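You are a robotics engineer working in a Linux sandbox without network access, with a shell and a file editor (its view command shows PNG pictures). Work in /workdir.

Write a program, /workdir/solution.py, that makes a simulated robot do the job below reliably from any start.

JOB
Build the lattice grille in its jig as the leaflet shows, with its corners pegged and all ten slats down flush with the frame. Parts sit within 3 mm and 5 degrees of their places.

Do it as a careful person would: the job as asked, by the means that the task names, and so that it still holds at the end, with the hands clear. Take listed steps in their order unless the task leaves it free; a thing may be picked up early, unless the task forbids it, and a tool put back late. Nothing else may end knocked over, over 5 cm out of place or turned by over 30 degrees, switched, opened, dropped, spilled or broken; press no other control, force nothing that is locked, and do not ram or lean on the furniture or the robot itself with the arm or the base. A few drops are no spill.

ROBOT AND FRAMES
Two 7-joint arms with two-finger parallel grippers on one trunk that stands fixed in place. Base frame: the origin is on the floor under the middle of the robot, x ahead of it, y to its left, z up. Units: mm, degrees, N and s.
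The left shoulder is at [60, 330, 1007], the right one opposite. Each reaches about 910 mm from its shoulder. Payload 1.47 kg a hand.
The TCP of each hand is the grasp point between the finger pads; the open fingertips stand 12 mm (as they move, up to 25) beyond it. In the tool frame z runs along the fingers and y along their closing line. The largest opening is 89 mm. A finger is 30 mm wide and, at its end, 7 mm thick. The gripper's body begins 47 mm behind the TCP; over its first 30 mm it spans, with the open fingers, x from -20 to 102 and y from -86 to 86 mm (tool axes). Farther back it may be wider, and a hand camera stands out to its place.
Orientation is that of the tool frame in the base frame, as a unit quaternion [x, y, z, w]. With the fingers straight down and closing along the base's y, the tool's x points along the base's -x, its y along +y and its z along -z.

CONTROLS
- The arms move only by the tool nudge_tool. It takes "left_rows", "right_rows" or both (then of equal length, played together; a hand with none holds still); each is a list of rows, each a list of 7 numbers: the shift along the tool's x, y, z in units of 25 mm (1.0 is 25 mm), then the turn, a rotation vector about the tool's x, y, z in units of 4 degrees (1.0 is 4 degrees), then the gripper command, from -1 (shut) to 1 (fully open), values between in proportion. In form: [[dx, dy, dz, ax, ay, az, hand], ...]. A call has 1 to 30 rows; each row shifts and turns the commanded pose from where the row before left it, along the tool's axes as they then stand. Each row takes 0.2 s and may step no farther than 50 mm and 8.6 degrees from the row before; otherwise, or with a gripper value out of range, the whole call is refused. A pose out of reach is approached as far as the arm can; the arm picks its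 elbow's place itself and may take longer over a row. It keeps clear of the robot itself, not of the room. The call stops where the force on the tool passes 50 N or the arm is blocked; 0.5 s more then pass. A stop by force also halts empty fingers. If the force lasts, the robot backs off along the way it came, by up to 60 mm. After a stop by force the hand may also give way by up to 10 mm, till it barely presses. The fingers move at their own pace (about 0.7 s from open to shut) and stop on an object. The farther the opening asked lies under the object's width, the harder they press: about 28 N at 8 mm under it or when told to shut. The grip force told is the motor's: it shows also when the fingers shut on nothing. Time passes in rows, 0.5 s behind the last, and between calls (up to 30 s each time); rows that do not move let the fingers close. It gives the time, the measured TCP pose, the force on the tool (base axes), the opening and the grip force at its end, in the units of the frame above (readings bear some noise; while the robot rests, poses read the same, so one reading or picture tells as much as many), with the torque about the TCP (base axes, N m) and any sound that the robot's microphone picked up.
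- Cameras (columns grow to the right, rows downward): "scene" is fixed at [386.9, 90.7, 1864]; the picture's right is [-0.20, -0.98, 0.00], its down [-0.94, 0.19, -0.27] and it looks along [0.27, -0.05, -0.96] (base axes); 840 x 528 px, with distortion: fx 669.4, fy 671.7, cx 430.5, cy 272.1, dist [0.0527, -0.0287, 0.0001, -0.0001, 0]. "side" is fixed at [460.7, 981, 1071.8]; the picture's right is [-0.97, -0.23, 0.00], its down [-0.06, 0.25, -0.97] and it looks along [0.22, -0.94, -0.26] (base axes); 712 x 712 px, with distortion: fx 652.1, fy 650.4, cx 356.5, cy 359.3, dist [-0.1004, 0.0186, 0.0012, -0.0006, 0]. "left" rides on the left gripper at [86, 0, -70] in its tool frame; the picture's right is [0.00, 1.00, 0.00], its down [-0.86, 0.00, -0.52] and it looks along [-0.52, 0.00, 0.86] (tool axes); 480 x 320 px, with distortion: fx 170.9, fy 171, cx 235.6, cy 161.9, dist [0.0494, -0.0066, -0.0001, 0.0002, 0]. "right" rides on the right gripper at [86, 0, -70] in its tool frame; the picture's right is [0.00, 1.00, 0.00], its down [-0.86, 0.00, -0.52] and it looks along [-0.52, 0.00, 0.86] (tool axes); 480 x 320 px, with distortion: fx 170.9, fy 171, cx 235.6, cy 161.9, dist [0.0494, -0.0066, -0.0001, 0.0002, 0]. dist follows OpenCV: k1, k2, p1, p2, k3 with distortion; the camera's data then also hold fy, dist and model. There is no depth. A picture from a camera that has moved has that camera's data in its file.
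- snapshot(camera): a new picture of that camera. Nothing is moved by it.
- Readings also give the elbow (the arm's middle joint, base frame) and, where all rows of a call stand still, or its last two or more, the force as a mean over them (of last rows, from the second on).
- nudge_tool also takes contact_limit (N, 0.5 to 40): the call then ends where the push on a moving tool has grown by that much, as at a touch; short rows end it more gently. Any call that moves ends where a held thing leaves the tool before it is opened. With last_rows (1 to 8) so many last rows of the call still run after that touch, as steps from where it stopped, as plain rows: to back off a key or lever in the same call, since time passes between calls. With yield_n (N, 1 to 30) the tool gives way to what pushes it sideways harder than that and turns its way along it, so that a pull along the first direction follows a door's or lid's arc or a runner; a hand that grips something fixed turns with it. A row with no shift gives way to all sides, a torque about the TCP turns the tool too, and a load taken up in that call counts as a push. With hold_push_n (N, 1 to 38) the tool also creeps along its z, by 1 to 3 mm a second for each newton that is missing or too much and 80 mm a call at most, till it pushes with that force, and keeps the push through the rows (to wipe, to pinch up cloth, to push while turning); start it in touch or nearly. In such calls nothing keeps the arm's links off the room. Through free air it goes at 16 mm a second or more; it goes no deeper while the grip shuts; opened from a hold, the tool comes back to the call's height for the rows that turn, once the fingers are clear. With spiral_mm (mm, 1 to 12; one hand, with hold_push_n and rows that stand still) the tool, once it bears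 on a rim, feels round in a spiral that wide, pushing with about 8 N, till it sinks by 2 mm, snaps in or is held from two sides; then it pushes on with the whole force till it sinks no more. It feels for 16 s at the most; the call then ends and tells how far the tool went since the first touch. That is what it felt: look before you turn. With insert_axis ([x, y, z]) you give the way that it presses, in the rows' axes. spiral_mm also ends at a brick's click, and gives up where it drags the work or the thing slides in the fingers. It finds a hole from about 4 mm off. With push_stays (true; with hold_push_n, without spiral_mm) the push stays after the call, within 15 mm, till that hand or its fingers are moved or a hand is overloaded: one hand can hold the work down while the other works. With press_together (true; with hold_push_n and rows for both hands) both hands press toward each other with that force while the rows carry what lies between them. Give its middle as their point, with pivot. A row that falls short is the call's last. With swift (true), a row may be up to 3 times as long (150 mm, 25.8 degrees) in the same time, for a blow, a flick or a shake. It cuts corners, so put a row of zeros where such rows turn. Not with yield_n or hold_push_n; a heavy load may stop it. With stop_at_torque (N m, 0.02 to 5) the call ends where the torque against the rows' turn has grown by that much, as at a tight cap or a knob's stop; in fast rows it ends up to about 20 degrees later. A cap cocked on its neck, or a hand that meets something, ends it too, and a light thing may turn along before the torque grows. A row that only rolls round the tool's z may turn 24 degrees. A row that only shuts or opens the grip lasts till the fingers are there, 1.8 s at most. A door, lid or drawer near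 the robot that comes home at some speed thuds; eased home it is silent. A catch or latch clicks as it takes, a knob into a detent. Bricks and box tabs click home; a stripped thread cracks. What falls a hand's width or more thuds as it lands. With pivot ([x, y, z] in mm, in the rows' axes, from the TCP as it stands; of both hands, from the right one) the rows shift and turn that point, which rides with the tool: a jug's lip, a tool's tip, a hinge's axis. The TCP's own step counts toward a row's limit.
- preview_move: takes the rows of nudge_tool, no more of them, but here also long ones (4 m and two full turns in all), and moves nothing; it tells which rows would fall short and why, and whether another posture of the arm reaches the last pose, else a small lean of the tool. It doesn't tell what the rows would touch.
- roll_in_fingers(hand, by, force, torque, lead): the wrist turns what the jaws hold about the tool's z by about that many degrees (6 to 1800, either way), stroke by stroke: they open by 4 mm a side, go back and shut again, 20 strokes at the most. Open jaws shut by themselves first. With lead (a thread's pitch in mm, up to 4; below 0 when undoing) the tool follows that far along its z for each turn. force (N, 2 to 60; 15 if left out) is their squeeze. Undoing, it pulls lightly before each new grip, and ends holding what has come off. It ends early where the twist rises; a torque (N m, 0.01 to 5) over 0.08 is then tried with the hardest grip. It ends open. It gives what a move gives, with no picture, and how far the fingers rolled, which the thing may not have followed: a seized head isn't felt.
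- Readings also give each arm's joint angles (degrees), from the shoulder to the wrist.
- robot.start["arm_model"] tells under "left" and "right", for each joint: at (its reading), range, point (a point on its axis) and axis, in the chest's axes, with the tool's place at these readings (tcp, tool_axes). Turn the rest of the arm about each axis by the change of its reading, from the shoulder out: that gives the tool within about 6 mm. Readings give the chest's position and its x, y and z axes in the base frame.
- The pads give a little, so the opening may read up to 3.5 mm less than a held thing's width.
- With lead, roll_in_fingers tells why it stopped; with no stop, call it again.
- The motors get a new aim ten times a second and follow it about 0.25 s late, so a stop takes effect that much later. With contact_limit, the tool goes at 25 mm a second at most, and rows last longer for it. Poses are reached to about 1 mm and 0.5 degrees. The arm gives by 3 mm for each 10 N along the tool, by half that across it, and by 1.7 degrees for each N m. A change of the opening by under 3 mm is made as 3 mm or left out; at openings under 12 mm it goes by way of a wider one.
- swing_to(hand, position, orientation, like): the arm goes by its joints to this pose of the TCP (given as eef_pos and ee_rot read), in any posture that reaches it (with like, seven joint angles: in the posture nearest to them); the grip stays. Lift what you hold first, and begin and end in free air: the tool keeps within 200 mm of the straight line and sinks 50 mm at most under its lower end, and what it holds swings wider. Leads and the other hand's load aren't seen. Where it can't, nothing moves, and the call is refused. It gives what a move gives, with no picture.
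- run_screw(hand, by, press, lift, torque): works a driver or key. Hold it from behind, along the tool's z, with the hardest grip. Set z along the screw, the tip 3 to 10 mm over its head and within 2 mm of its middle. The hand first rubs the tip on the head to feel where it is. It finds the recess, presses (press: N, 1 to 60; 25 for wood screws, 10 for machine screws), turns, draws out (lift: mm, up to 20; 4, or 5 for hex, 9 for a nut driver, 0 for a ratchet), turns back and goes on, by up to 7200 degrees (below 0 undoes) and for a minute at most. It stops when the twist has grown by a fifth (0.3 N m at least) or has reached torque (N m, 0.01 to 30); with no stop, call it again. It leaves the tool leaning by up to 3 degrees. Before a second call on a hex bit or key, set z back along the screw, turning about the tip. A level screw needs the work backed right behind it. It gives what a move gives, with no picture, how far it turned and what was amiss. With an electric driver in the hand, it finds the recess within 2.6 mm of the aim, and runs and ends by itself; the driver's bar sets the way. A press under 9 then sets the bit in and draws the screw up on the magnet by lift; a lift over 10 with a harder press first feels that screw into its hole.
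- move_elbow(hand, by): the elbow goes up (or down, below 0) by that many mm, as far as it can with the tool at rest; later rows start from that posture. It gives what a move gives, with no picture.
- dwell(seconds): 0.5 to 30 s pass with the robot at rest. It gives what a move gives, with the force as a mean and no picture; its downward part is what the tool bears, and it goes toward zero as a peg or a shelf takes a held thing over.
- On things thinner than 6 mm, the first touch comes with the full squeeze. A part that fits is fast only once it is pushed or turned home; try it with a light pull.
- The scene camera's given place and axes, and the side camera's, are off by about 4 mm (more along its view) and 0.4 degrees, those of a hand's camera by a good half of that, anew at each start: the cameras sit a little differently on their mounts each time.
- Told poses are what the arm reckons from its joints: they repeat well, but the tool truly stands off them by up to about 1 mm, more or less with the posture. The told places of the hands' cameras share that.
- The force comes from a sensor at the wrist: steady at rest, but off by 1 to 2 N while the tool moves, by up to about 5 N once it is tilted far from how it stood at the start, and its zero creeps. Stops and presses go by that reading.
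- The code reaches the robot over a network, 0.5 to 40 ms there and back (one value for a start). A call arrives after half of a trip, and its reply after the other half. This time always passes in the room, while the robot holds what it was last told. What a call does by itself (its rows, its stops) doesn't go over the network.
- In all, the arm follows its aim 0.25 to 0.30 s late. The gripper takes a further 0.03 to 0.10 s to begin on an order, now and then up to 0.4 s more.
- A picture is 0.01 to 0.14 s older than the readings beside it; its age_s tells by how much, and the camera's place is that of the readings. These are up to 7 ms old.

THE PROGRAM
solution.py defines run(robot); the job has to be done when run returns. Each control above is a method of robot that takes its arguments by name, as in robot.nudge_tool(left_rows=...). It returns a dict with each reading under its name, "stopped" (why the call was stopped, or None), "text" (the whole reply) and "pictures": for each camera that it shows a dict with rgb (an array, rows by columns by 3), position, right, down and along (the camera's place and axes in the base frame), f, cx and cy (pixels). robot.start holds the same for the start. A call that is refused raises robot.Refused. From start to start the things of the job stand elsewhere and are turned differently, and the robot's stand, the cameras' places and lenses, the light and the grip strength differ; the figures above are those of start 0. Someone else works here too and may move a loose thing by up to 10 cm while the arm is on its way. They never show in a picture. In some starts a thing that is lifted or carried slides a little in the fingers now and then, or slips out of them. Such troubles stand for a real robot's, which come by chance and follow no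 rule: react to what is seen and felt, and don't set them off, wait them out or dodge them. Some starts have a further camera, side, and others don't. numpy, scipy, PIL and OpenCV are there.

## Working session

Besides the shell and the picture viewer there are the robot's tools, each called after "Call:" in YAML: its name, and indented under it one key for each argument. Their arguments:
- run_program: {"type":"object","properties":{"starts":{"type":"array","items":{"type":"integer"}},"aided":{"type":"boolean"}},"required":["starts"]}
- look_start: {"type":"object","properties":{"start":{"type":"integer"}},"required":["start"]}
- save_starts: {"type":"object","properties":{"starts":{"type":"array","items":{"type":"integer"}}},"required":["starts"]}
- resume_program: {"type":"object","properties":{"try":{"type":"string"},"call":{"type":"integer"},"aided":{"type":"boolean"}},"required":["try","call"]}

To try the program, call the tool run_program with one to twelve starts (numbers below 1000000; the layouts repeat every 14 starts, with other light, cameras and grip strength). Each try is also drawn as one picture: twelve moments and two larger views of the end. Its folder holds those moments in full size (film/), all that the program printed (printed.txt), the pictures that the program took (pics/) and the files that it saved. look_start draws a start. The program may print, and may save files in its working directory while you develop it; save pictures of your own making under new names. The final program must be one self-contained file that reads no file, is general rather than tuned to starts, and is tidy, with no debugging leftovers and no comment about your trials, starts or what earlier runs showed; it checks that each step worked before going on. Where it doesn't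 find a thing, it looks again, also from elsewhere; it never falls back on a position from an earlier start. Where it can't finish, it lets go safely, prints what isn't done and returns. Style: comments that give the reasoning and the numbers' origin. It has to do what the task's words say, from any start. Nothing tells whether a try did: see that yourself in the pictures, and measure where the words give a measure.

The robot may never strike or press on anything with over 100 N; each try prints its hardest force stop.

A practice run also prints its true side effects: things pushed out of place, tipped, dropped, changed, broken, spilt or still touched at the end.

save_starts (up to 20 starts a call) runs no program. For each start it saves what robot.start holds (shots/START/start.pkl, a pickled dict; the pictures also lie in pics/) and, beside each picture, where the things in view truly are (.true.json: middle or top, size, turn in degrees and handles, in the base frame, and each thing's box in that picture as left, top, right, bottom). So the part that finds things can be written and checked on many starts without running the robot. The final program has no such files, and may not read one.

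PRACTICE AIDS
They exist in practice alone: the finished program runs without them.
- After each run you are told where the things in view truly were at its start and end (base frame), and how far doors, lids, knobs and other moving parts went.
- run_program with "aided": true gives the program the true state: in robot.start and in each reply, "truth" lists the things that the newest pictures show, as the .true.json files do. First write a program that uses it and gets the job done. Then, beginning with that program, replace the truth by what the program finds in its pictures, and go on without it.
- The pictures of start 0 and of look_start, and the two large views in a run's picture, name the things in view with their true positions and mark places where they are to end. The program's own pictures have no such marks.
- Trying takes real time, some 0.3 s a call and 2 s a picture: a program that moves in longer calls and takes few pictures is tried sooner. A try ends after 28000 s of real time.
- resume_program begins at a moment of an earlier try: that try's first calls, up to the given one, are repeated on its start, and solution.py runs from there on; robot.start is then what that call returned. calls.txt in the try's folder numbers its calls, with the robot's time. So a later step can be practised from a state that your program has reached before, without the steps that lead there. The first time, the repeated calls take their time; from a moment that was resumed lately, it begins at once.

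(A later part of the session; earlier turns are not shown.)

```bash
cd /workdir/dev; cat src/45_stray.py src/50_arm.py
```

```text
# ---------------------------------------------------------------------------
# Finding a part that has fallen or was moved, however it lies
# ---------------------------------------------------------------------------

# Lights from bright to dim and warm, and how often each falls on an upward
# and on an upright face; counted in pictures of the things at known places.
LIGHTS = np.array([(1.3, 1.32, 1.35), (1, 1, 1), (0.76, 0.75, 0.73), (0.56, 0.53, 0.48),
                   (0.4, 0.35, 0.27), (0.27, 0.22, 0.14)], np.float32)
UPWARD, UPRIGHT = np.array([(15, 55, 20, 6, 3, 1), (0, 1, 5, 25, 40, 29)]) / 100
TONE_SCATTER = np.array([0.1, 0.06, 0.06], np.float32)


def chance(miss):
    """How likely a pixel's tone is off by so much; the tails are longer than a bell's."""
    return (1 + ((miss / TONE_SCATTER) ** 2).sum(-1) / 8) ** -5


class Clues:
    """A view set beside what the known things would show in it."""

    def __init__(self, view, things):
        rgb = cv2.GaussianBlur(view.rgb, (0, 0), 0.8)
        eye, rays = view.pose[:3, 3], view.rays(np.dstack(np.indices(rgb.shape[:2], float)[::-1]))
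        far, _, _, self.up, self.colour = (
            a.reshape(rgb.shape[:2]) for a in cast(view.screens + things, eye, rays))
        # The upward faces in the middle of the bench serve as the grey card.
        spots = eye + far[..., None] * rays.reshape(rgb.shape)
        card = ((abs(spots[..., :2] - [700, 0]) < [180, 500]).all(-1)
                & (self.up > 0.8) & (self.colour != HOLE))
        light = np.median(rgb[card] / COLOURS[self.colour[card]], axis=0) if card.any() else 1
        self.tones = tone(rgb / light)
        self.view, self.far, self.odds = view, far.astype(np.float32), None

    def weigh(self, shape, earlier=None):
        """Rate each pixel from -1 to 1: does it rather show a stray part's top, or its flank?"""
        stray, known = 0, 0
        for light, upward, upright in zip(LIGHTS, UPWARD, UPRIGHT):
            tones = tone(COLOURS * light)
            stray += chance(self.tones - tones[shape.colours[0]]) * [[[upward]], [[upright]]]
            known += (chance(self.tones - tones[self.colour])
                      * np.where(self.up > 0.5, upward, upright))
        if earlier:
            # Where an earlier picture showed the same thing, it should look
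            # just the same, unless a new shadow falls on it.
            change = self.tones - earlier.tones
            same = 4 * chance(2 * change) + known * np.where(change[..., 0] < 0, 1, 0.1)
            known = np.where(abs(self.far - earlier.far) < 3, same, known)
        odds = 2 * stray / (stray + known + 0.002) - 1      # it may also be neither
        self.odds = np.dstack(odds * (self.colour != HOLE)).astype(np.float32)
        return self

    def doubt(self, part):
        """Let the pixels that spoke for a wrong guess count for less."""
        around = apply(part.pose, grid(*(part.shape.bounds + [[-6], [6]]).T))
        patch = cv2.fillConvexPoly(np.zeros(self.far.shape, np.uint8), cv2.convexHull(
            self.view.project(around).round().astype(np.int32)), 1)
        self.odds -= 0.6 * np.maximum(self.odds, 0) * patch[..., None]

    def rate(self, points, normals):
        """How well faces at these points would suit the picture."""
        pixels, way = self.view.project(points), self.view.pose[:3, 3] - points
        hidden = norm(way, axis=-1) > sample(self.far, pixels, cv2.INTER_NEAREST)[..., 0] + 2
        # Hidden points count a little against a pose, or parts would sink into things.
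        top, flank = np.moveaxis(sample(self.odds, pixels), -1, 0)
        up = np.clip(2 * normals[..., 2] - 0.5, 0, 1)
        odds = np.where(hidden, -0.3, flank + up * (top - flank))
        return odds * np.maximum(dot(unit(way), normals), 0) * self.view.shows(pixels)


@functools.cache
def skin(shape):
    """Points all over a shape, and the normals there."""
    dice, found = np.random.default_rng(0), []
    while len(found) < 200:
        eye = 1000 * unit(dice.normal(size=3))
        ray = unit(dice.uniform(*shape.bounds) - eye)
        far, normal, _, _ = shape.hit(eye, ray[None])
        if far[0] < np.inf:
            found.append((eye + far[0] * ray, normal[0]))
    return np.array(found).swapaxes(0, 1)


def suitability(clues, shape, poses):
    """For each pose, how well the shape suits the pictures there, from about -1 to 1."""
    points, normals = skin(shape)
    points, normals = apply(poses, points), normals @ poses[:, :3, :3].swapaxes(1, 2)
    # On average a body's silhouette has a quarter of its surface.
    return 4 * np.mean([clue.rate(points, normals) for clue in clues], axis=(0, 2))


def breed(clues, shape, poses, spreads):
    """Let a crowd of poses drift to where they suit the pictures: the best one and its score.

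    In each round the best twenty are scattered anew, by that round's spread in mm.
    """
    dice, middle = np.random.default_rng(len(clues)), step(*shape.bounds.mean(0))
    levers = np.sqrt(shape.size @ shape.size - shape.size ** 2) / 3.5
    for spread in spreads:
        scores = suitability(clues, shape, poses)
        best = poses[scores.argsort()[-20:]]
        steps = np.tile(np.eye(4), (300, 1, 1))
        turns, shifts = spread * dice.normal(size=(2, 300, 3)) * dice.uniform(0, 1.5, (2, 300, 3))
        steps[:, :3, :3] = Rotation.from_rotvec(turns / levers).as_matrix()
        steps[:, :3, 3] = shifts * np.sqrt(shape.size / shape.size.min())
        poses = np.concatenate([best, np.resize(best, steps.shape) @ middle @ steps @ inv(middle)])
    return best[-1], scores.max()


def guess(clues, part, within=np.inf):
    """Put the part where the pictures speak most for it, at most so far from its present pose."""
    dice, from_middle = np.random.default_rng(len(clues)), step(*-part.shape.bounds.mean(0))
    spots = grid(MAP_X[::2], MAP_Y[::2], BENCH_Z + np.array([10, 22, 34]))
    strips, up = spots.reshape(len(MAP_X[::2]), -1, 3), np.array([0, 0, 1])
    weight = np.maximum(sum(clue.rate(strips, up) for clue in clues).ravel(), 1e-3) ** 2
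    weight *= np.where(norm((spots - part.centre)[:, :2], axis=1) < within, 1, 1e-12)
    poses = [step(*spot, rz=dice.uniform(0, 360)) @ step(rx=dice.uniform(0, 360)) @ from_middle
             for spot in dice.choice(spots, 3000, p=weight / weight.sum())]
    part.pose, _ = breed(clues, part.shape, np.array(poses + [part.pose]), np.geomspace(6, 1, 14))


def make_out(clues, part, others):
    """Find which way round and which side up a guessed part lies. False if it isn't there."""
    shape, views, trials = part.shape, [clue.view for clue in clues], []
    middle = step(*shape.bounds.mean(0))
    for flip, roll in grid((0, 180) if shape in BARS else [0],
                           range(0, 360, 180 if shape is PEG else 90)):
        start = part.pose @ middle @ step(rz=flip) @ step(rx=roll) @ inv(middle)
        pose, score = breed(clues, shape, start[None], np.geomspace(2.5, 0.3, 9))
        if shape is PEG:
            # The shadow around a lying peg swallows its edges, so colour has to do.
            # Its x is turned upward, as the table of grasps has it.
            trials.append((score, score > 0.35, pose @ step(rz=heading(pose[2]))))
            continue
        trial = Thing(shape, pose)
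        slack = {trial: [3, 3, 3, 10, 2, 2]}
        fit(views, [trial], others, slack, (5, 3))
        search(views, trial, others,
               np.outer(row(51, 1), [*trial.axis @ trial.frame[:3, :3], 0, 0, 0]))
        fit(views, [trial], others, slack, FAR_AND_NEAR)
        # The long edges fit any way round; it is the ends and notches that tell.
        along, across = agreement(views, trial, others)
        trials.append((score + along + 2 * across, score > 0.1 and along > 0.5 and across > 0.4,
                       trial.pose))
        part.trials = getattr(part, 'trials', []) + [(score, along, across)]  #DEV
    part.trials = np.array(sorted(part.trials, key=sum)[:-3:-1] if shape is not PEG else [t[0] for t in trials]).round(2).tolist()  #DEV
    part.worth = part.__dict__.pop('trials')  #DEV
    _, there, part.pose = max(trials, key=lambda trial: trial[0])
    return there


# ---------------------------------------------------------------------------
# An arm
# ---------------------------------------------------------------------------

# Link lengths, from robot.start["arm_model"].
UPPER_ARM, FOREARM, FOREARM_KINK, WRIST_OFFSET, HAND = 297.7, 351.2, 12.75, 76.0, 247.0
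MOST_STRETCH = UPPER_ARM + FOREARM - 4
LEAST_BEND = 14.0     # degrees; a straighter wrist flips over
MOST_TWIST = 150.0    # degrees; the last joint ends at 175
ELBOW_UP = [-42, 17, 0, 105, 0, 57, 0]     # joint angles at the parking place
OPEN = 89.0
TRAVEL_HEIGHT = 75.0  # over the bench; the peg heads in the frame are the highest things, at 49
DOWN = step(rx=180)          # fingers down, camera toward +x
CAMERA = step(86, 0, -70, ry=-31) @ step(rz=90)     # in the tool; good enough to aim it
# The hand's outermost points, and balls (centre, radius) around wrist, camera and gripper.
HULL = np.vstack([grid((-16, 16), (-26, 26), [26]), grid((-37, 102), (-56, 56), [-47])])
BALLS = np.array([(0, 0, -240, 65), (0, 0, -150, 60), (80, 0, -75, 45), (0, 0, -70, 70),
                  (0, 0, 0, 35)])


class Trouble(Exception):
    """A step didn't work. Its part, if it has one, may no longer be where it was."""

    def __init__(self, text, part=None):
        super().__init__(f"the {part.shape.name} {text}" if part else text)
        self.part = part


class Arm:
    """An arm with its gripper and camera."""

    def __init__(self, robot, name):
        self.robot, self.name, self.side = robot, name, 1 if name == "left" else -1
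        self.shoulder = np.array([60, 330 * self.side, 1007])
        self.read(robot.start)
        self.aim, self.opening = self.pose, self.gap
        self.mount = Offset()
        self.floor = BENCH_Z + TRAVEL_HEIGHT     # hand and load stay over this height when they travel
        self.bias = np.eye(4)     # from its told pose to its true one, as last seen over the jig
        # What it holds, how it took hold, and where the tool is in that thing's frame.
        self.load, self.grasp, self.hold = None, None, None

    def read(self, reply):
        self.pose = step(*reply[self.name + "_eef_pos"])
        self.pose[:3, :3] = Rotation.from_quat(reply[self.name + "_ee_rot"]).as_matrix()
        self.gap = reply[self.name + "_finger_gap"]
        # Once the upper arm has passed the upright, the shoulder works the wrong way round.
        self.flipped = reply[self.name + "_joint angles"][1] < 0
        self.force = np.array(reply[self.name + "_wrist_force"])  #DEV

    def reserve(self, poses):
        """About how many degrees these tool poses leave to the nearest limit of a joint."""
        x, y, z, tcp = np.moveaxis(poses[..., :3, :], -1, 0)
        out = tcp - HAND * z - self.shoulder
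        along = dot(out, z)
        across = np.hypot(dot(out, x), dot(out, y)) - WRIST_OFFSET
        stretch = np.hypot(along, across)
        cosine = (stretch ** 2 + FOREARM ** 2 - UPPER_ARM ** 2) / (2 * FOREARM * stretch)
        bend = np.degrees(np.arctan2(across, along) - np.arccos(np.clip(cosine, -1, 1)))
        twist = np.degrees(np.arctan2(dot(out, y), dot(out, x)))
        return np.min([(MOST_STRETCH - stretch) / 2, bend - FOREARM_KINK - LEAST_BEND,
                       MOST_TWIST - abs(twist)], axis=0)

    def can_reach(self, poses, spare=0.0):
        return self.reserve(poses) > spare

    def can_work(self, poses, spare=0.0):
        """Whether it reaches these poses and can lift a part out of its seat from them."""
        return self.can_reach(poses, spare) & self.can_reach(raised(poses, 30), spare)

    def clearance(self, poses, other, other_poses, balls=BALLS):
        """The room between this arm and the other: forearms, and these balls of the hands."""
        def centres(arm, tools):
            hand = apply(tools, balls[:, :3])
            wrist = hand[..., :1, :]
            return np.concatenate([hand, wrist + (arm.shoulder - wrist) * [[0.15], [0.35]]], -2)

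        radii = np.r_[balls[:, 3], 70, 70]
        apart = centres(self, poses)[..., None, :] - centres(other, other_poses)[..., None, :, :]
        return (norm(apart, axis=-1) - radii - radii[:, None]).min((-1, -2))

    def bearing(self, point):
        return heading(point - self.shoulder)

    def leaning(self, point, lean, twist=0.0, sideways=0.0):
        """The tool at point, fingers leaning away from the shoulder, camera twisted from there."""
        return (step(*point, rz=self.bearing(point)) @ step(rx=sideways) @ step(ry=-lean)
                @ step(rz=twist) @ DOWN)

    def overview(self):
        """The tool pose from which the camera looks down on this arm's half of the bench."""
        return self.leaning(np.array([570, 260 * self.side, 1030]), 30)

    def vantage(self, thing, worth, other=None, other_poses=()):
        """The tool pose that shows the whole thing best and is clear of the other arm.

        worth rates the directions from the thing to the camera; nearness counts as well.
        """
        spots = grid(row(17, 30), row(17, 30), [30, 60, 90]) + [*thing.centre[:2], self.floor]
        poses = np.array([self.leaning(thing.centre, *angles)
                          for angles in grid((0, 15, 30, 45), row(13, 22), row(3, 25))])
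        poses = np.repeat(poses[:, None], len(spots), 1)
        poses[..., :3, 3] = spots
        poses = poses[self.reserve(poses) > 5]
        cameras = poses @ CAMERA
        ends = (thing.ends(25) - cameras[:, None, :3, 3]) @ cameras[:, :3, :3]
        x, y, depth = np.moveaxis(ends, -1, 0)
        # The picture spans 1.4 by 0.9 depths each way; shut fingers fill its lower middle.
        good = ((np.hypot(x / 1.15, y / 0.7) < depth) & (y < 0.3 * abs(x))).all(1)
        hull = apply(poses, HULL)
        good &= (hull[..., 2].min(1) > self.floor) & (hull[..., 0].max(1) < LEAFLET - 50)
        for pose, share in itertools.product(other_poses, (0, 0.15, 0.3, 0.5)):
            on_the_way = poses[good]
            on_the_way[:, :3, 3] += share * (self.aim - on_the_way)[:, :3, 3]
            good[good] = self.clearance(on_the_way, other, pose) > 35
        ways = cameras[good, :3, 3] - thing.centre
        score = worth(unit(ways)) / (depth[good].max(1) + norm(ways, axis=1))
        return poses[good][score.argmax()] if good.any() else self.overview()

    def swing(self, start, end):
        """Poses from start to end that turn about the upright, so that a load stays level."""
        turn = start[:3, :3] @ end[:3, :3].T
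        turn = heading((turn[0, 0] + turn[1, 1], turn[0, 1] - turn[1, 0]))
        # Of the two ways round, take the one on which the camera doesn't pass the shoulder.
        a, b = (self.bearing(p[:3, 3]) + wrapped(heading(p[:3, 0]) - self.bearing(p[:3, 3]))
                for p in (start, end))
        turn = b - a + wrapped(turn - (b - a))
        rest = between(step(rz=turn) @ start, end)[3:]
        shift = end[:3, 3] - start[:3, 3]
        count = int(max(norm(shift) / 40, (abs(turn) + norm(rest)) / 8)) + 1
        # Where the straight way is out of reach, bow it back or up.
        bows = grid(np.arange(0, -200, -5), [0], np.arange(0, 200, 5))
        bows = bows[norm(bows, axis=1).argsort()]
        for share in np.arange(1, count + 1) / count:
            pose = step(rz=share * turn) @ start @ step(0, 0, 0, *share * rest)
            fingers, point = (start + share * (end - start))[:3, 2:].T
            if not self.load:     # then the fingers may point the same way all along
                pose = step(0, 0, 0, *np.degrees(np.cross(pose[:3, 2], unit(fingers)))) @ pose
            trials = np.tile(pose, (len(bows), 1, 1))
            trials[:, :3, 3] = apply(step(*point, rz=self.bearing(point)), bows)
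            yield trials[self.can_reach(trials).argmax()]

    def move(self, *poses, stride=45.0, **options):
        """Go through the poses, by at most stride mm a row. False if something stopped it."""
        rows = []
        for pose in poses:
            way = between(self.aim, pose)
            count = int(max(norm(way[:3]) / stride, norm(way[3:]) / 8.3)) + 1
            for left in range(count, 0, -1):
                part = between(self.aim, pose) / left
                part[:3] = part[:3].round(1)      # as the robot rounds them
                rows.append([*(part / [25, 25, 25, 4, 4, 4]).tolist(),
                             float(min(2 * self.opening / OPEN - 1, 1))])
                self.aim = self.aim @ step(*part)
        for first in range(0, len(rows), 30):
            options[self.name + "_rows"] = rows[first:first + 30]
            reply = self.robot.nudge_tool(**options)
            self.read(reply)
            if reply["stopped"]:
                break
        if not reply["stopped"] and norm(between(self.aim, self.pose)) > 3:
            self.read(self.robot.dwell(seconds=1.0))      # it may only be late
        # Rows count from the commanded pose, which a stop or a push sets to where the tool is.
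        there = not reply["stopped"] and norm(between(self.aim, self.pose)) < 5
        if not reply['stopped'] and not there: note('   SHORT', self.name, between(self.aim, self.pose), reply[self.name + '_joint angles'])  #DEV
        if not there or "hold_push_n" in options:
            self.aim = self.pose
        if self.load:
            self.load.pose = self.pose @ inv(self.hold)
            if self.gap < 3:      # the thinnest part has 7.2, and the pads give by up to 3.5
                part, self.load = self.load, None
                part.pivot = None
                raise Trouble("has slipped out of the fingers", part)
        return there

    def trim_aim(self):
        """At rest in free air, the readings show where the commanded pose is, with some noise."""
        miss = between(self.aim, self.pose)
        self.aim = self.aim @ step(*miss * (0.4 if norm(miss) < 1 else 0.8))

    def high(self, pose):
        """The pose, raised until hand and load pass over everything on the bench."""
        points = HULL
        if self.load:
            points = np.vstack([points, Thing(self.load.shape, inv(self.hold)).corners()])
        return raised(pose, max(0, self.floor - apply(pose, points)[:, 2].min()))

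    def travel(self, pose):
        """Up, and across to over the pose. False if it didn't get there."""
        up, end = self.high(self.aim), self.high(pose)
        return (norm(between(self.aim, end)) < 1
                or self.move(*self.swing(self.aim, up), *self.swing(up, end)))

    def park(self):
        """Beside the robot and short of the bench, where it hides nothing."""
        pose = self.leaning(np.array([420, 660 * self.side, 900]), 0)
        self.travel(pose)
        if self.flipped:
            try:
                self.read(self.robot.swing_to(
                    hand=self.name, position=pose[:3, 3].tolist(), like=ELBOW_UP,
                    orientation=Rotation.from_matrix(pose[:3, :3]).as_quat().tolist()))
            except self.robot.Refused:
                return      # it can work on as it is, only with less reach across
            self.aim = self.pose
            note('   swung', self.name, Spy.now.last[self.name + '_joint angles'], between(pose, self.pose))  #DEV

    def stand_by(self):
        """Out of the other arm's way over the jig."""
        if self.flipped:
            self.park()
        self.travel(self.leaning(np.array([560, 460 * self.side, 880]), 0, -60 * self.side))

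    def grip(self, opening):
        self.opening = opening
        self.move(self.aim)

    def take(self, part, grasp):
        self.grip(0)
        note('  gap', self.gap, self.force)  #DEV
        if abs(self.gap - grasp.width) > 3.5:
            self.grip(grasp.opening)
            raise Trouble("is not between the fingers as it should be", part)
        self.load, self.grasp, self.hold, part.pivot = part, grasp, grasp.hold, grasp.pivot

    def let_go(self, distance=30):
        """Open, and draw the fingers off the part the way they came."""
        away = (self.pose @ inv(self.grasp.hold) @ self.grasp.pivot)[:3, 2]
        self.load.pivot, self.load = None, None
        self.grip(max(self.grasp.opening, self.gap + 10))
        self.move(step(*distance * away) @ self.aim, stride=10)
```

```bash
cd /workdir/dev; cat src/60_plan.py
```

```text
# ---------------------------------------------------------------------------
# Where each part goes and how to hold it on the way
# ---------------------------------------------------------------------------

# slack: how much wider than the part the fingers open; bite: how far they
# reach under its top; rim: the height over its seat at which it threads in;
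# tilt: the most it may lean sideways there and still drop home.
Handling = collections.namedtuple("Handling", "slack bite rim tilt")
HANDLING = {RAIL: Handling(14, 18, STOP_HEIGHT, 18),
            STILE: Handling(14, 18, LAP, 18),
            PEG: Handling(13, 10.5, SHANK, 0),
            MAPLE_SLAT: Handling(11, 13, SLAT_HEIGHT, 9),
            WALNUT_SLAT: Handling(11, 12, SLAT_HEIGHT, 9)}
BARS = RAIL, STILE

# The leaflet's steps 2 to 6, as poses in the jig. The far rail comes first
# because it changes grip on the board, which then is still empty.
FLUSH = BOARD + BAR_HEIGHT
SEATS = ([(RAIL, step(s * RAIL_X, 0, BOARD, rz=90 * s)) for s in (1, -1)]
         + [(STILE, step(0, s * STILE_Y, BOARD, rz=90 + 90 * s)) for s in (1, -1)]
         + [(PEG, step(a * RAIL_X, b * STILE_Y, FLUSH - SHANK)) for a, b in grid((1, -1), (-1, 1))]
         + [(MAPLE_SLAT, step(0, y, FLUSH - SLAT_HEIGHT)) for y in row(6, -PITCH)]
         + [(WALNUT_SLAT, step(x, 0, FLUSH - SLAT_HEIGHT, rz=90)) for x in row(4, PITCH)])
# Places on the jig's board that both arms reach, for a bar to change grip or hand.
STOPOVERS = [step(x, y, BOARD, rz=turn) for x, y, turn in grid([-36], (-12, 12), (-90, 90))]
# Costs rank the ways to do a thing: a degree of tilt in the seat costs 2.
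STOPOVER_COST, OTHER_SEAT_COST, HANDOVER_COST = 6, 50, 80
MAKESHIFT = 3         # quarter turns, for a grip that only serves to lay a part down elsewhere
PUSH_GAP = 3          # mm between finger and part before a push


def grasp_pose(width, turn, pitch, roll):
    """The tool with its lowest point level with a face, and its hold over the face's origin.

    Pitch leans it in the pads' plane, roll across that.
    """
    pose, tip = step(rz=turn) @ step(rx=roll) @ step(ry=-pitch) @ DOWN, finger_length(0)
    # The pads' corners are rounded by 4 mm; a pitched pad holds near its lower one.
    lowest = apply(pose, grid(row(2, 23), row(2, width), [tip - 4]))[:, 2].min() - 4
    x, y, _ = apply(pose, (-9 * np.clip(pitch / 25, -1, 1), 0, tip - 7))
    # Rolled, it goes deeper, so that the higher pad gets a hold too.
    return step(-x, -y, -lowest - abs(roll) / 6) @ pose


def sides(shape):
    """The sides by which a part can be taken.

    For each: its quarter turns from the top, its pose, the width between the
    pads, the places along it and the hand's angles (turn, pitch, roll).
    """
    _, *section = shape.size
    if shape is PEG:
        all_round = grid(shape.turns, range(0, 41, 5), [0])
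        yield 0, step(z=section[1]), section[0], [0], all_round
        yield 2, step(rx=180), SHANK_WIDTH, [0], all_round
        # A lying peg is taken so far down the shank that its head is free for the other hand.
        flank = step(ry=90) @ step(z=SHANK_WIDTH / 2)
        for lean in range(-5, 31, 5):
            yield (1, flank, SHANK_WIDTH, [-2 - min(abs(lean), 25) / 4],
                   [(0, lean, 0)] + [(180, -lean, 0)] * (lean <= 20))
        # Failing that, by the head or end to end.
        for width, offset, turns in (section[0], -30, (0, 180)), (section[1], -18, (90, 270)):
            yield MAKESHIFT, flank, width, [offset], grid(turns, range(0, 46, 5), row(5, 7))
        return
    for side in range(4):
        width, height = np.roll(section, side)
        rolls = row(13 if shape in BARS else 5 if side % 2 else 1, 3)
        between_notches = row(7 if side and shape is WALNUT_SLAT else 5, PITCH)
        yield (min(side, 4 - side), step(z=section[1] / 2, rx=90 * side) @ step(z=height / 2),
               width, between_notches, grid((0, 180), range(0, 46, 5), rolls))


@functools.cache
def grasps(shape):
    """A table of the ways to take a part, all in the part's frame.

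    The far half of the bench is beyond an upright hand, so the hand has to
    lean. Pitch does no harm. Roll tips the part into line with the pads, which
    a slat in its rack isn't free to do: pose is the tool before that, hold after.
    """
    handling, table = HANDLING[shape], []
    for quarters, face, width, offsets, angles in sides(shape):
        # The right way up, it is best held in the middle; else that is left to the other hand.
        best_offset = 55 if quarters else 0
        for turn, pitch, roll in angles:
            pose, hold = grasp_pose(width, turn, pitch, roll), grasp_pose(width, turn, pitch, 0)
            for offset, bite in grid(offsets, (1, 0.75, 0.52)):
                aside = (abs(offset) - best_offset) / shape.size[0] * (shape is not PEG)
                cost = abs(roll) / 2 + abs(pitch - 10) / 10 + (9 * aside) ** 2 + 30 * (1 - bite)
                grip, depth = face @ step(offset), handling.bite * bite
                table.append((grip @ step(z=-depth) @ pose, grip @ step(z=-depth) @ hold,
                              grip @ step(z=-depth / 2, rz=turn), width, width + handling.slack,
                              depth, quarters, cost))
    return np.rec.array(table, [(name, float, (4, 4)) for name in ("pose", "hold", "pivot")] + [
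        (name, float) for name in ("width", "opening", "depth", "quarters", "cost")])


@functools.cache
def tilts(shape):
    """Sideways leans, least first, with which a part still starts in its seat: (angle, step)."""
    most = HANDLING[shape].tilt
    pivot = step(z=shape.size[1] / 12)    # so that the overhanging flank takes up any error
    return [(abs(angle), pivot @ step(rx=angle) @ inv(pivot))
            for angle in sorted(range(-most, most + 1), key=abs)]


def least_tilt(arm, place, spare=0.0):
    """The least of the tilts with which the arm can put its load in this place, or None."""
    return next((tilt for _, tilt in tilts(arm.load.shape)
                 if arm.can_work(place @ tilt @ arm.hold, spare)), None)


def offsets(part, seat):
    """How far the two ends of the part are from where the seat would have them."""
    return part.ends() - Thing(part.shape, seat).ends()


def is_among(place, seats):
    return any(norm((place - seat)[:3, 3]) < 1 for seat in seats)


def prospects(arm, shape, holds, quarters, places):
    """For each hold, the cost of getting on from it, and the number of the best place.

    places lists (pose, cost). The number is -1 where the other hand has to take
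    over; each handover can right a part by a quarter turn.
    """
    holds, which = np.unique(holds.round(6), axis=0, return_inverse=True)
    costs = np.full((len(places), len(holds)), np.inf)
    for number, (place, cost) in enumerate(places):
        for angle, tilt in reversed(tilts(shape)):
            costs[number, arm.can_work(place @ tilt @ holds)] = cost + 2 * angle
    costs = costs[:, which.ravel()]
    direct = (quarters == 0) & np.isfinite(costs.min(0))
    return (np.where(direct, costs.min(0), HANDOVER_COST * np.maximum(quarters, 1)),
            np.where(direct, costs.argmin(0), -1))


Pick = collections.namedtuple("Pick", "cost part arm grasp")


def best_pick(arms, part, places, others, tried=()):
    """The best way to pick the part up for one of the places, or None.

    It shuns the tool poses in tried, from which things have gone wrong.
    """
    table, options = grasps(part.shape), []
    table = table[(part.pose @ table.pivot)[:, 2, 2] > 0.64]     # sides within 50 degrees of up
    for arm in arms:
        some = table[arm.can_work(part.pose @ table.pose)]
        if len(some):
            costs = some.cost + prospects(arm, part.shape, some.hold, some.quarters, places)[0]
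            costs += 30 * (1 - (part.pose @ some.pivot)[:, 2, 2])
            # Far across, the shoulder comes near the posture in which it flips.
            costs += max(0, -arm.side * part.centre[1] - 100) / 5
            for pose in tried:
                away = apply(part.pose @ some.pose, HULL) - apply(pose, HULL)
                costs += 15 * (norm(away, axis=2).max(1) < 25)
            options += [Pick(costs[i], part, arm, some[i]) for i in costs.argsort()[:300]]
    near = [other for other in others if part.touches([other], 90)]
    # The fingers need a millimetre to spare on each side; in a tight spot they open less.
    for less, option in itertools.product((0, 6), sorted(options, key=lambda option: option.cost)):
        grasp = option.grasp.copy()
        grasp.opening -= less
        hand = Thing(gripper_shape(grasp.opening + 3, 0), part.pose @ grasp.pose)
        if not hand.touches(near, -0.3):
            return option._replace(grasp=grasp)
    return None


def fingertip_poses(arm, point, way):
    """Poses with the shut fingers' lowest edge at point and square to way, least lean first."""
    poses = np.array([arm.leaning(point, lean, heading(way) + turn - arm.bearing(point))
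                      for lean, turn in grid(range(0, 50, 2), (90, -90, 0, 180))])
    for pose, tips in zip(poses, apply(poses, grid(row(2, 24), row(2, 14), [finger_length(0)]))):
        pose[:3, 3] += point - tips[tips[:, 2] < tips[:, 2].min() + 2].mean(0)
    return poses


Push = collections.namedtuple("Push", "arm start end shift")


def pushes(arm, part, way, others):
    """The pushes in this direction for which part and hand have room."""
    lengths = np.array((20, 40, 70, 110) if part.shape is PEG else (15, 25, 35, 50))
    # It starts a little up and ahead, clear of what it rests on or leans against.
    started = Thing(part.shape, step(*4 * way) @ raised(part.pose, 3))
    free = started.free_run(way, lengths[-1] - 4, others) + 4
    if free < lengths[0]:
        return
    # Push at its middle or, lengthwise, at its end. Hooking a bar by its top saves reach.
    point = part.centre - np.trunc(1.1 * way @ part.axis) * part.axis * part.length / 2
    back = ((part.corners() - point) @ way).min()
    point += back * way
    point[2] += BAR_HEIGHT / 2 - 5 if part.shape in BARS else -2
    poses, hand = fingertip_poses(arm, point, way), gripper_shape(0, 0)
    outline = apply(poses, hand.edges(None)[0])
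    low = outline[..., 2] < part.corners()[:, 2].max()
    poses[:, :3, 3] -= np.outer((low * ((outline - point) @ way)).max(1), way)
    # Fingers that don't quite get behind the part land on its top and draw it along from there.
    for gap in np.arange(PUSH_GAP, back - 12, -3):
        starts = step(*-gap * way) @ poses
        for start in starts[arm.can_reach(raised(starts, 10))][:8]:
            room = Thing(hand, start).free_run(way, free + PUSH_GAP, others) - PUSH_GAP
            for length in lengths[lengths <= room]:
                # At the limit of its reach, the hand has to change its lean on the way.
                ends = step(*(length + max(gap, 0)) * way) @ starts
                turns = tilt_of(inv(start) @ ends) + 90 * (ends[:, :, 0] @ start[:, 0] < 0.8)
                turns[~arm.can_reach(ends)] = np.inf
                if turns.min() < 20:
                    yield Push(arm, start, ends[turns.argmin()], length * way)
            if room >= lengths[0]:
                return


def best_push(arms, part, places, others):
    """The shortest push that lets the part be picked up, else the one that brings it nearest."""
    def distance(push):
        return min(norm(part.centre + push.shift - arm.shoulder) for arm in arms)

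    near = [other for other in others if part.touches([other], 200)]
    ways = [(part.frame @ step(rz=turn))[:3, 0]
            for turn in range(0, 360, 15 if part.shape is PEG else 90)]
    options = [push for way in ways
               for arm in sorted(arms, key=lambda arm: norm(part.centre - arm.shoulder))
               for push in pushes(arm, part, way, near)
               if way[0] > 0 or (part.centre + push.shift)[0] > BENCH_FRONT + 30]
    for push in sorted(options, key=lambda push: norm(push.shift).round()):
        # The part may lag behind the fingers.
        results = [Thing(part.shape, step(*share * push.shift) @ part.pose) for share in (1, 0.7)]
        if all(best_pick(arms, result, places, others) for result in results):
            return push
    return min(options, key=distance, default=None)


def best_meeting(giver, taker, places, spot):
    """How to hand a load over, near spot: the giver's pose and the taker's grasp, or None."""
    shape = giver.load.shape
    table = grasps(shape)
    table = table[(table.pose == table.hold).all((1, 2)) & (table.depth == HANDLING[shape].bite)
                  & (table.quarters < max(giver.grasp.quarters, 1))
                  & (table.pivot[:, :3, 2] @ giver.grasp.pivot[:3, 2] > -0.5)]
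    costs = table.cost + prospects(taker, shape, table.hold, table.quarters, places)[0]
    gives = np.array([giver.leaning(spot, lean, twist, sideways) for lean, twist, sideways
                      in grid(row(9, 15), row(21, 15), row(9, 15))])
    gives[:, :3, 3] += spot - apply(gives @ inv(giver.hold), shape.bounds).mean(1)
    gives = np.concatenate([step(x, 0, z) @ gives for x, z in grid((0, -60), (0, 40))])
    parts = gives @ inv(giver.hold)
    lowest = apply(parts, grid(*shape.bounds.T))[..., 2].min(1)
    held = Thing(gripper_shape(giver.grasp.opening, 0), giver.hold)
    for grasp in table[costs.argsort()]:
        hands = [Thing(gripper_shape(grasp.opening, 0), stepped(grasp.pose, grasp.pivot, (0, 0, z)))
                 for z in (0, 25, 50)]
        if held.touches(hands, 5):
            continue
        takes, nears = parts @ grasp.pose, parts @ hands[-1].pose
        # In degrees or mm, the least room that anything has: joints, arms, bench and
        # the way in, which has to come from the taker's own side.
        room = np.min([giver.reserve(gives), taker.reserve(takes), taker.reserve(nears),
                       giver.clearance(gives, taker, takes, BALLS[:2]) - 20, lowest - giver.floor + 10,
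                       *(apply(tools, HULL)[..., 2].min(1) - giver.floor + 10 for tools in (gives, takes)),
                       *(tilt_of(tools) - 110 for tools in (gives, takes)),
                       100 * taker.side * (parts @ grasp.pivot)[:, 1, 2] + 20], axis=0)
        if room.max() > 8:
            return gives[room.argmax()], grasp
    return None
```

```bash
cd /workdir/dev; sed -n 1,330p src/70_job.py
```

```text
# ---------------------------------------------------------------------------
# Knowing where everything is
# ---------------------------------------------------------------------------

SLOP = np.array([0.7, 0.7, 0.7, 0.15, 0.15, 0.15])   # a told camera pose against the true one


class Workplace:
    """The robot, and what its cameras have shown of the things on the bench."""

    def __init__(self, robot):
        self.robot = robot
        self.arms = [Arm(robot, "left"), Arm(robot, "right")]
        self.scene_mount = Offset()
        self.first_sight = None       # the Clues of the bench before anything was touched
        self.bench, self.jig = Thing(BENCH, step(z=BENCH_Z)), Thing(JIG, step(z=BENCH_Z))
        self.world = [self.bench, self.jig]      # everything whose place is known
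        self.lost = []        # parts whose place isn't
        self.holes = []       # the poses of a peg in each hole of the block and the frame
        self.built = {}       # parts in their seats, each with the pose that the leaflet gives it

    def besides(self, thing):
        return [other for other in self.world if other is not thing]

    def loose(self):
        return [part for part in self.world if part.shape in HANDLING and part not in self.built]

    def other(self, arm):
        return self.arms[arm is self.arms[0]]

    def nearest_arm(self, point):
        return min(self.arms, key=lambda arm: norm(point - arm.shoulder))

    def make_room(self, arm, point):
        """Send the other arm out of this one's way to the point."""
        other = self.other(arm)
        if other.side * point[1] > 150:
            other.park()
        else:
            other.stand_by()

    def keep_over(self, height):
        """Have the arms travel at least so high over the bench, and clear of all known things."""
        top = max(thing.corners()[:, 2].max() for thing in self.world if thing.pivot is None)
        for arm in self.arms:
            arm.floor = max(self.bench.pose[2, 3] + height, top + 20)

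    def settle(self):
        """The arms sway by some tenths of a millimetre for a second after a move."""
        reply = self.robot.dwell(seconds=0.8)
        for arm in self.arms:
            arm.read(reply)

    def look(self, arm=None):
        """A new view by this arm's camera, or else by the scene camera."""
        camera, mount = (arm.name, arm.mount) if arm else ("scene", self.scene_mount)
        view = View(self.robot.snapshot(camera=camera)["pictures"][camera], mount)
        view.screens = [Thing(gripper_shape(round(each.gap), 2, each is not arm), each.pose)
                        for each in self.arms]
        return view

    def look_from(self, arm, pose):
        self.make_room(arm, pose[:3, 3])
        arm.travel(pose)
        self.settle()
        return self.look(arm)

    def look_round(self, thing, turns):
        """Close views of the thing, from these sides of it as far as an arm gets there."""
        arm, views = self.nearest_arm(thing.centre), []
        arm.opening = 60      # takes the fingers out of the picture's middle
        for turn in turns:
            side = (thing.frame @ step(rz=turn))[:3, 0]
            views.append(self.look_from(arm, arm.vantage(thing, lambda way: 1 + 0.6 * way @ side)))
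        return views

    def views_of_bench(self):
        """One by one: the scene camera's view with the arms aside, then each hand's from high up."""
        for arm in self.arms:
            arm.park()
        yield self.look()
        for arm in self.arms:
            yield self.look_from(arm, arm.overview())

    def seek(self, shape, view):
        """The pose of an upright thing of this shape, from this view or else from new ones."""
        thing = Thing(shape, self.bench.pose)
        others = self.besides(self.jig) if shape is JIG else self.world
        if not any(find(each, thing, others)
                   for each in itertools.chain([view], self.views_of_bench())):
            raise Trouble(f"no {shape.name} is in sight")
        return thing.pose

    def jig_as_seen(self, view):
        """The jig's pose by one view, up to 30 mm from where it is believed to be."""
        jig = Thing(JIG, self.jig.pose)
        search([view], jig, [self.bench],
               grid(row(31, 2), row(31, 2), row(3, 3), [0], [0], row(3, 0.8)))
        fit([view], [jig], [self.bench], {jig: [5, 5, 5, 0.3, 0.3, 1]})
        return jig.pose

    def feel_board(self, arm):
        """The height of the jig's board. Pictures can't tell it from a mount's error along z."""
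        touch = arm.leaning(self.jig.at(-50, 25 * arm.side, BOARD + finger_length(20)), 0)
        arm.opening = 20
        arm.travel(touch)
        arm.move(raised(touch, 12), contact_limit=5)
        if arm.move(raised(touch, -8), stride=1.5, contact_limit=3):
            raise Trouble("the jig's board is not at the height of the bench")
        self.settle()
        return arm.pose[2, 3] - finger_length(20)

    def calibrate(self):
        """Find the jig, and with it how the hands' cameras really sit."""
        pose = self.seek(JIG, next(self.views_of_bench()))
        self.jig.pose = pose @ step(rz=180 * (pose[0, 0] < 0))
        slack, views, heights = {self.jig: [20, 20, 0, 0, 0, 2]}, [], []
        for arm in self.arms:
            # A mount's error turns with the hand, while the jig stays: that tells them apart.
            for x, z, lean, twist in ((-70, 150, 0, 125), (-20, 100, 18, 60), (0, 130, 30, 0),
                                      (-20, 90, 12, -60), (-60, 90, 0, -125)):
                pose = arm.leaning(self.jig.at(x, 50 * arm.side, z), lean, twist * arm.side)
                views.append(self.look_from(arm, pose))
                slack[views[-1].slop] = SLOP
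            slack[arm.mount] = [3, 3, 3, 0.3, 0.3, 0.3]
            seen = self.jig_as_seen(views[0])
            self.jig.pose = step(*seen[:2, 3], BENCH_Z, rz=heading(seen[:, 0]))
            heights.append(self.feel_board(arm))
        # A touch that is much higher than the other has met something else.
        height = np.mean([z for z in heights if z < min(heights) + 2.5]) - BOARD
        self.bench.pose, self.jig.pose = step(z=height), raised(self.jig.pose, height - BENCH_Z)
        fit(views, [self.jig], self.world, slack, (7, 4, 2.5, 1.5, 1.5))
        note('jig', six(self.jig.pose), [six(a.mount.pose) for a in self.arms], np.array(heights), agreement(views, self.jig, self.world))  #DEV
        if agreement(views, self.jig, self.world).min() < 0.5:
            raise Trouble("the hands' cameras don't agree on where the jig is")

    def survey(self):
        """Find every part. Each thing found is left aside in the search for the next."""
        def add(shape, *poses):
            self.world += [Thing(shape, pose) for pose in poses]

        scene = next(self.views_of_bench())
        # Shift the scene camera until it sees the jig where the hands found it.
        shift = step(*FLAT * between(self.jig_as_seen(scene), self.jig.pose))
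        self.scene_mount.pose = (inv(scene.told) @ self.jig.pose @ shift
                                 @ inv(self.jig.pose) @ scene.told)
        fit([scene], [self.jig], self.world, {self.scene_mount: [4, 4, 4, 0.1, 0.1, 0.4]})
        for rack, part, count in (MAPLE_RACK, MAPLE_SLAT, 6), (WALNUT_RACK, WALNUT_SLAT, 4):
            pose = self.seek(loaded(rack, part, count), scene)
            add(rack, pose)
            add(part, *(pose @ step(0, y, RACK_FLOOR) for y in row(count, RACK_PITCH)))
        for shape in RAIL, RAIL, PEG_BLOCK, STILE, STILE:
            pose = self.seek(shape, scene)
            add(shape, pose)
            if shape is PEG_BLOCK:
                self.holes = [pose @ step(x, 0, PEG_FLOOR) for x in row(4, PEG_PITCH)]
                add(PEG, *self.holes)
        self.holes += [self.jig.pose @ seat for shape, seat in SEATS if shape is PEG]
        self.first_sight = Clues(scene, self.world)
        note('survey', show(scene, self.world[1:], self.world))  #DEV

    def sight(self, arm, part, spread):
        """Measure a resting part with the hand's camera, up to spread mm from where it was."""
        self.settle()
        arm.trim_aim()
        if part.shape is PEG and tilt_of(part.pose) > 1:
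            return      # it has fallen, and one view adds nothing to the three that found it
        view, shifts = self.look(arm), np.arange(-spread, spread + 1, 1.5)
        before = part.frame  #DEV
        turning = part.shape is not PEG
        search([view], part, self.world, grid(shifts, shifts, [0], [0], [0], row(7, 0.6 * turning)))
        fit([view], [part], self.world, {part: [3, 3, 0.6, 0, 0, 2 * turning]}, (3, 1.5, 1.5))
        note('sight', part.shape.name, between(before, part.frame), show(view, [part], self.world), agreement([view], part, self.world), truth(part))  #DEV
        if agreement([view], part, self.world).max() < 0.5:
            raise Trouble("is not where it was", part)

    def tie(self, views):
        """Fit the views to the jig; they also show if a rail or stile has shifted in it."""
        bars = [part for part in self.built if part.shape in BARS]
        slack = {view.slop: SLOP for view in views} | {bar: [0.2, 0.2, 0, 0, 0, 0.1] for bar in bars}
        fit(views, bars + [self.jig], self.world, slack, FAR_AND_NEAR)
        return views

    def look_with_both(self, arm):
        """The views of this arm and of the other, which also tell where the hands truly are."""
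        self.settle()
        arms = arm, self.other(arm)
        views = self.tie([self.look(each) for each in arms])
        for each, view in zip(arms, views):
            each.bias = view.pose @ inv(view.told @ each.mount.pose)
        return views

    def watch(self, arm, slid=1.0):
        """Measure how the load lies in the fingers. slid scales how far it may have moved there.

        The arm's own camera lies in the pads' plane and shows only what is
        across it. Sliding and pitching show from the side, to the other hand.
        """
        part, views = arm.load, self.look_with_both(arm)
        part.pose = arm.bias @ arm.pose @ inv(arm.hold)
        low = part.pose[2, 3] < self.jig.pose[2, 3] + FLUSH + 15
        if part.shape is PEG and (low or arm.grasp.quarters):
            return      # its shank can't be told from the dark hole, nor from the fingers
        before = part.frame  #DEV
        turn = 120 / part.length      # degrees that move its ends by a millimetre
        search(views, part, self.world, grid(row(17, 1.5 * slid), [0], row(11, 1.5 * slid),
                                             [0], row(2 * int(8 / turn) + 1, 1.5 * turn), [0]))
        roll = 0.2 if part.shape not in (PEG, *BARS) and not arm.grasp.quarters else 2 * slid
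        fit(views, [part], self.world, {part: [2, 1, 2, roll, 3, 0.5]}, FAR_AND_NEAR)
        note('  held', between(before, part.frame), *[show(v, [part, self.jig, *self.built], self.world) for v in views], agreement(views, part, self.world))  #DEV
        if agreement(views, part, self.world).mean() < 0.3:
            raise Trouble("can't be made out in the fingers", part)
        arm.hold = inv(part.pose) @ arm.bias @ arm.pose

    def true_seat(self, shape, nominal):
        """The seat as it really lies: its ends go with the rails or stiles that carry them."""
        ends = apply(nominal, [(x, 0, 0) for x in row(2, shape.size[0] - 8)])
        shifts = []
        for end in ends:
            moved = [apply(part.pose @ inv(pose), end) - end for part, pose in self.built.items()
                     if part.shape in BARS and part.shape is not shape
                     and abs(apply(inv(pose), end)[1]) < BAR_WIDTH / 2]
            shifts.append(np.mean(moved or [np.zeros(3)], axis=0))
        turn = wrapped(heading(np.diff(ends + shifts, axis=0)[0]) - heading(nominal[:, 0]))
        return step(*np.mean(shifts, axis=0)[:2]) @ nominal @ step(rz=turn * (shape is not PEG))

    def shows_in_seat(self, views, part, nominal):
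        """Measure how far down its seat the part is. False unless two views show it there."""
        part.pose, turn = self.true_seat(part.shape, nominal), 120 / part.length * (part.shape is not PEG)
        search(views, part, self.world, grid([0], [0], range(25), [0], row(25, turn), [0]))
        fit(views, [part], self.world, {part: [1, 1, 2, 0.1, 1, turn]}, FAR_AND_NEAR)
        miss = offsets(part, nominal)
        note('  placed', between(nominal, part.pose), *[show(v, [part], self.world) for v in views], *[agreement([v], part, self.world) for v in views], truth(part))  #DEV
        return (sum(agreement([view], part, self.world).max() > 0.5 for view in views) >= 2
                and norm(miss[:, :2], axis=1).max() < 3 and miss[:, 2].min() > -2)

    def lose(self, part):
        self.world.remove(part)
        self.lost.append(part)

    def review(self, scene):
        """What fell may have struck others: give up the loose parts that are out of place."""
        for part in self.loose():
            if part.shape is not PEG:      # too small for this picture, and safe in their block
                copy = Thing(part.shape, part.pose)
                fit([scene], [copy], self.besides(part), {copy: [1, 1, 0, 0, 0, 0.5]})
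                if agreement([scene], copy, self.besides(part))[0] < 0.5:
                    self.lose(part)
                    note('review: lost', part.shape.name, part.centre)  #DEV

    def locate(self):
        """Find one of the lost parts again; the longest, as a stile's shape fits into a rail's."""
        def clues(views, earlier=None):
            return [Clues(view, self.world).weigh(part.shape, earlier) for view in views]

        # A fallen bar or slat may stick up like a seesaw on the frame.
        self.keep_over(TRAVEL_HEIGHT + 35 * any(part.shape is not PEG for part in self.lost))
        overviews = self.views_of_bench()
        scene = next(overviews)
        self.review(scene)
        part = max(self.lost, key=lambda part: part.length)
        wide = clues([scene], self.first_sight)
        for attempt in range(10):
            if attempt == 5:
                wide += clues(overviews)
            # The scene camera has two votes: it alone knows how the bench looked at first.
            guess(wide[:1] + wide, part)
            suspect = Thing(part.shape, part.pose)
            close = clues(self.look_round(part, np.array([90, -90, 180]) + 35 * attempt))
            guess(wide[:1] + close, part, within=60)
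            there = make_out(close, part, self.world)
            note('locate', part.shape.name, there, part.centre, 'yaw %.0f tilt %.0f' % (heading(part.axis), tilt_of(part.pose)), part.worth, *[show(c.view, [part], self.world) for c in wide[:1] + close], truth(part))  #DEV
            if there:
                break
            for clue in wide:
                clue.doubt(suspect)
        else:
            raise Trouble(f"a {part.shape.name} is lost and nowhere in sight")
        if part.shape is PEG and tilt_of(part.pose) < 30:
            # Its head alone shows its lean badly, but in a hole it can only stand upright.
            part.pose = next((hole for hole in self.holes
                              if norm(apply(inv(hole), part.at(0, 0, SHANK))[:2]) < 4), part.pose)
        self.lost.remove(part)
        self.world.append(part)
        return part


# ---------------------------------------------------------------------------
# The job
# ---------------------------------------------------------------------------

# Aims to try at a rim, in mm; the joints stick by about the 0.4 mm of play.
TRIES = [(0, 0), (0, 0), (0.6, 0), (-0.6, 0), (0, 0.6), (0, -0.6)]
PROUD = 1.5           # mm that a part may measure over its seat: half of what the job allows
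MOST_STEPS = 30       # for one part; it takes 2 to 8, and each setback up to 4 more


class Job(Workplace):
    """Building the grille, one step at a time, each chosen by how things stand."""

    def __init__(self, robot):
        super().__init__(robot)
        self.strays = set()   # parts that were found again; they may lie on others
        self.tried = []       # tool poses of the picks since the last part went in

    def pick(self, arm, part, grasp):
        """Close in on the part, looking twice, and lift it."""
        def tool(height):
            return part.pose @ stepped(grasp.pose, grasp.pivot, (0, 0, height))

        self.tried.append(tool(0))
        self.make_room(arm, part.centre)
        arm.opening = grasp.opening
        arm.travel(tool(50))
        self.sight(arm, part, 12)
        arm.move(tool(grasp.depth + 5), contact_limit=6)
        self.sight(arm, part, 3)
        if not arm.move(tool(grasp.depth + 2), tool(0), stride=4, contact_limit=6):
            if norm(between(arm.pose, tool(0))) > 2.5:
                raise Trouble("has something in the fingers' way", part)
            arm.move(raised(arm.aim, 1))      # the tips are on what the part lies on
        arm.take(part, grasp)
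        arm.move(raised(arm.aim, 32), stride=8)

    def hand_over(self, giver, places):
        """Let the other hand take the load, in the air over the near edge of the jig."""
        part, taker = giver.load, self.other(giver)
        meeting = best_meeting(giver, taker, places, self.jig.at(-60, 0, 110))
```

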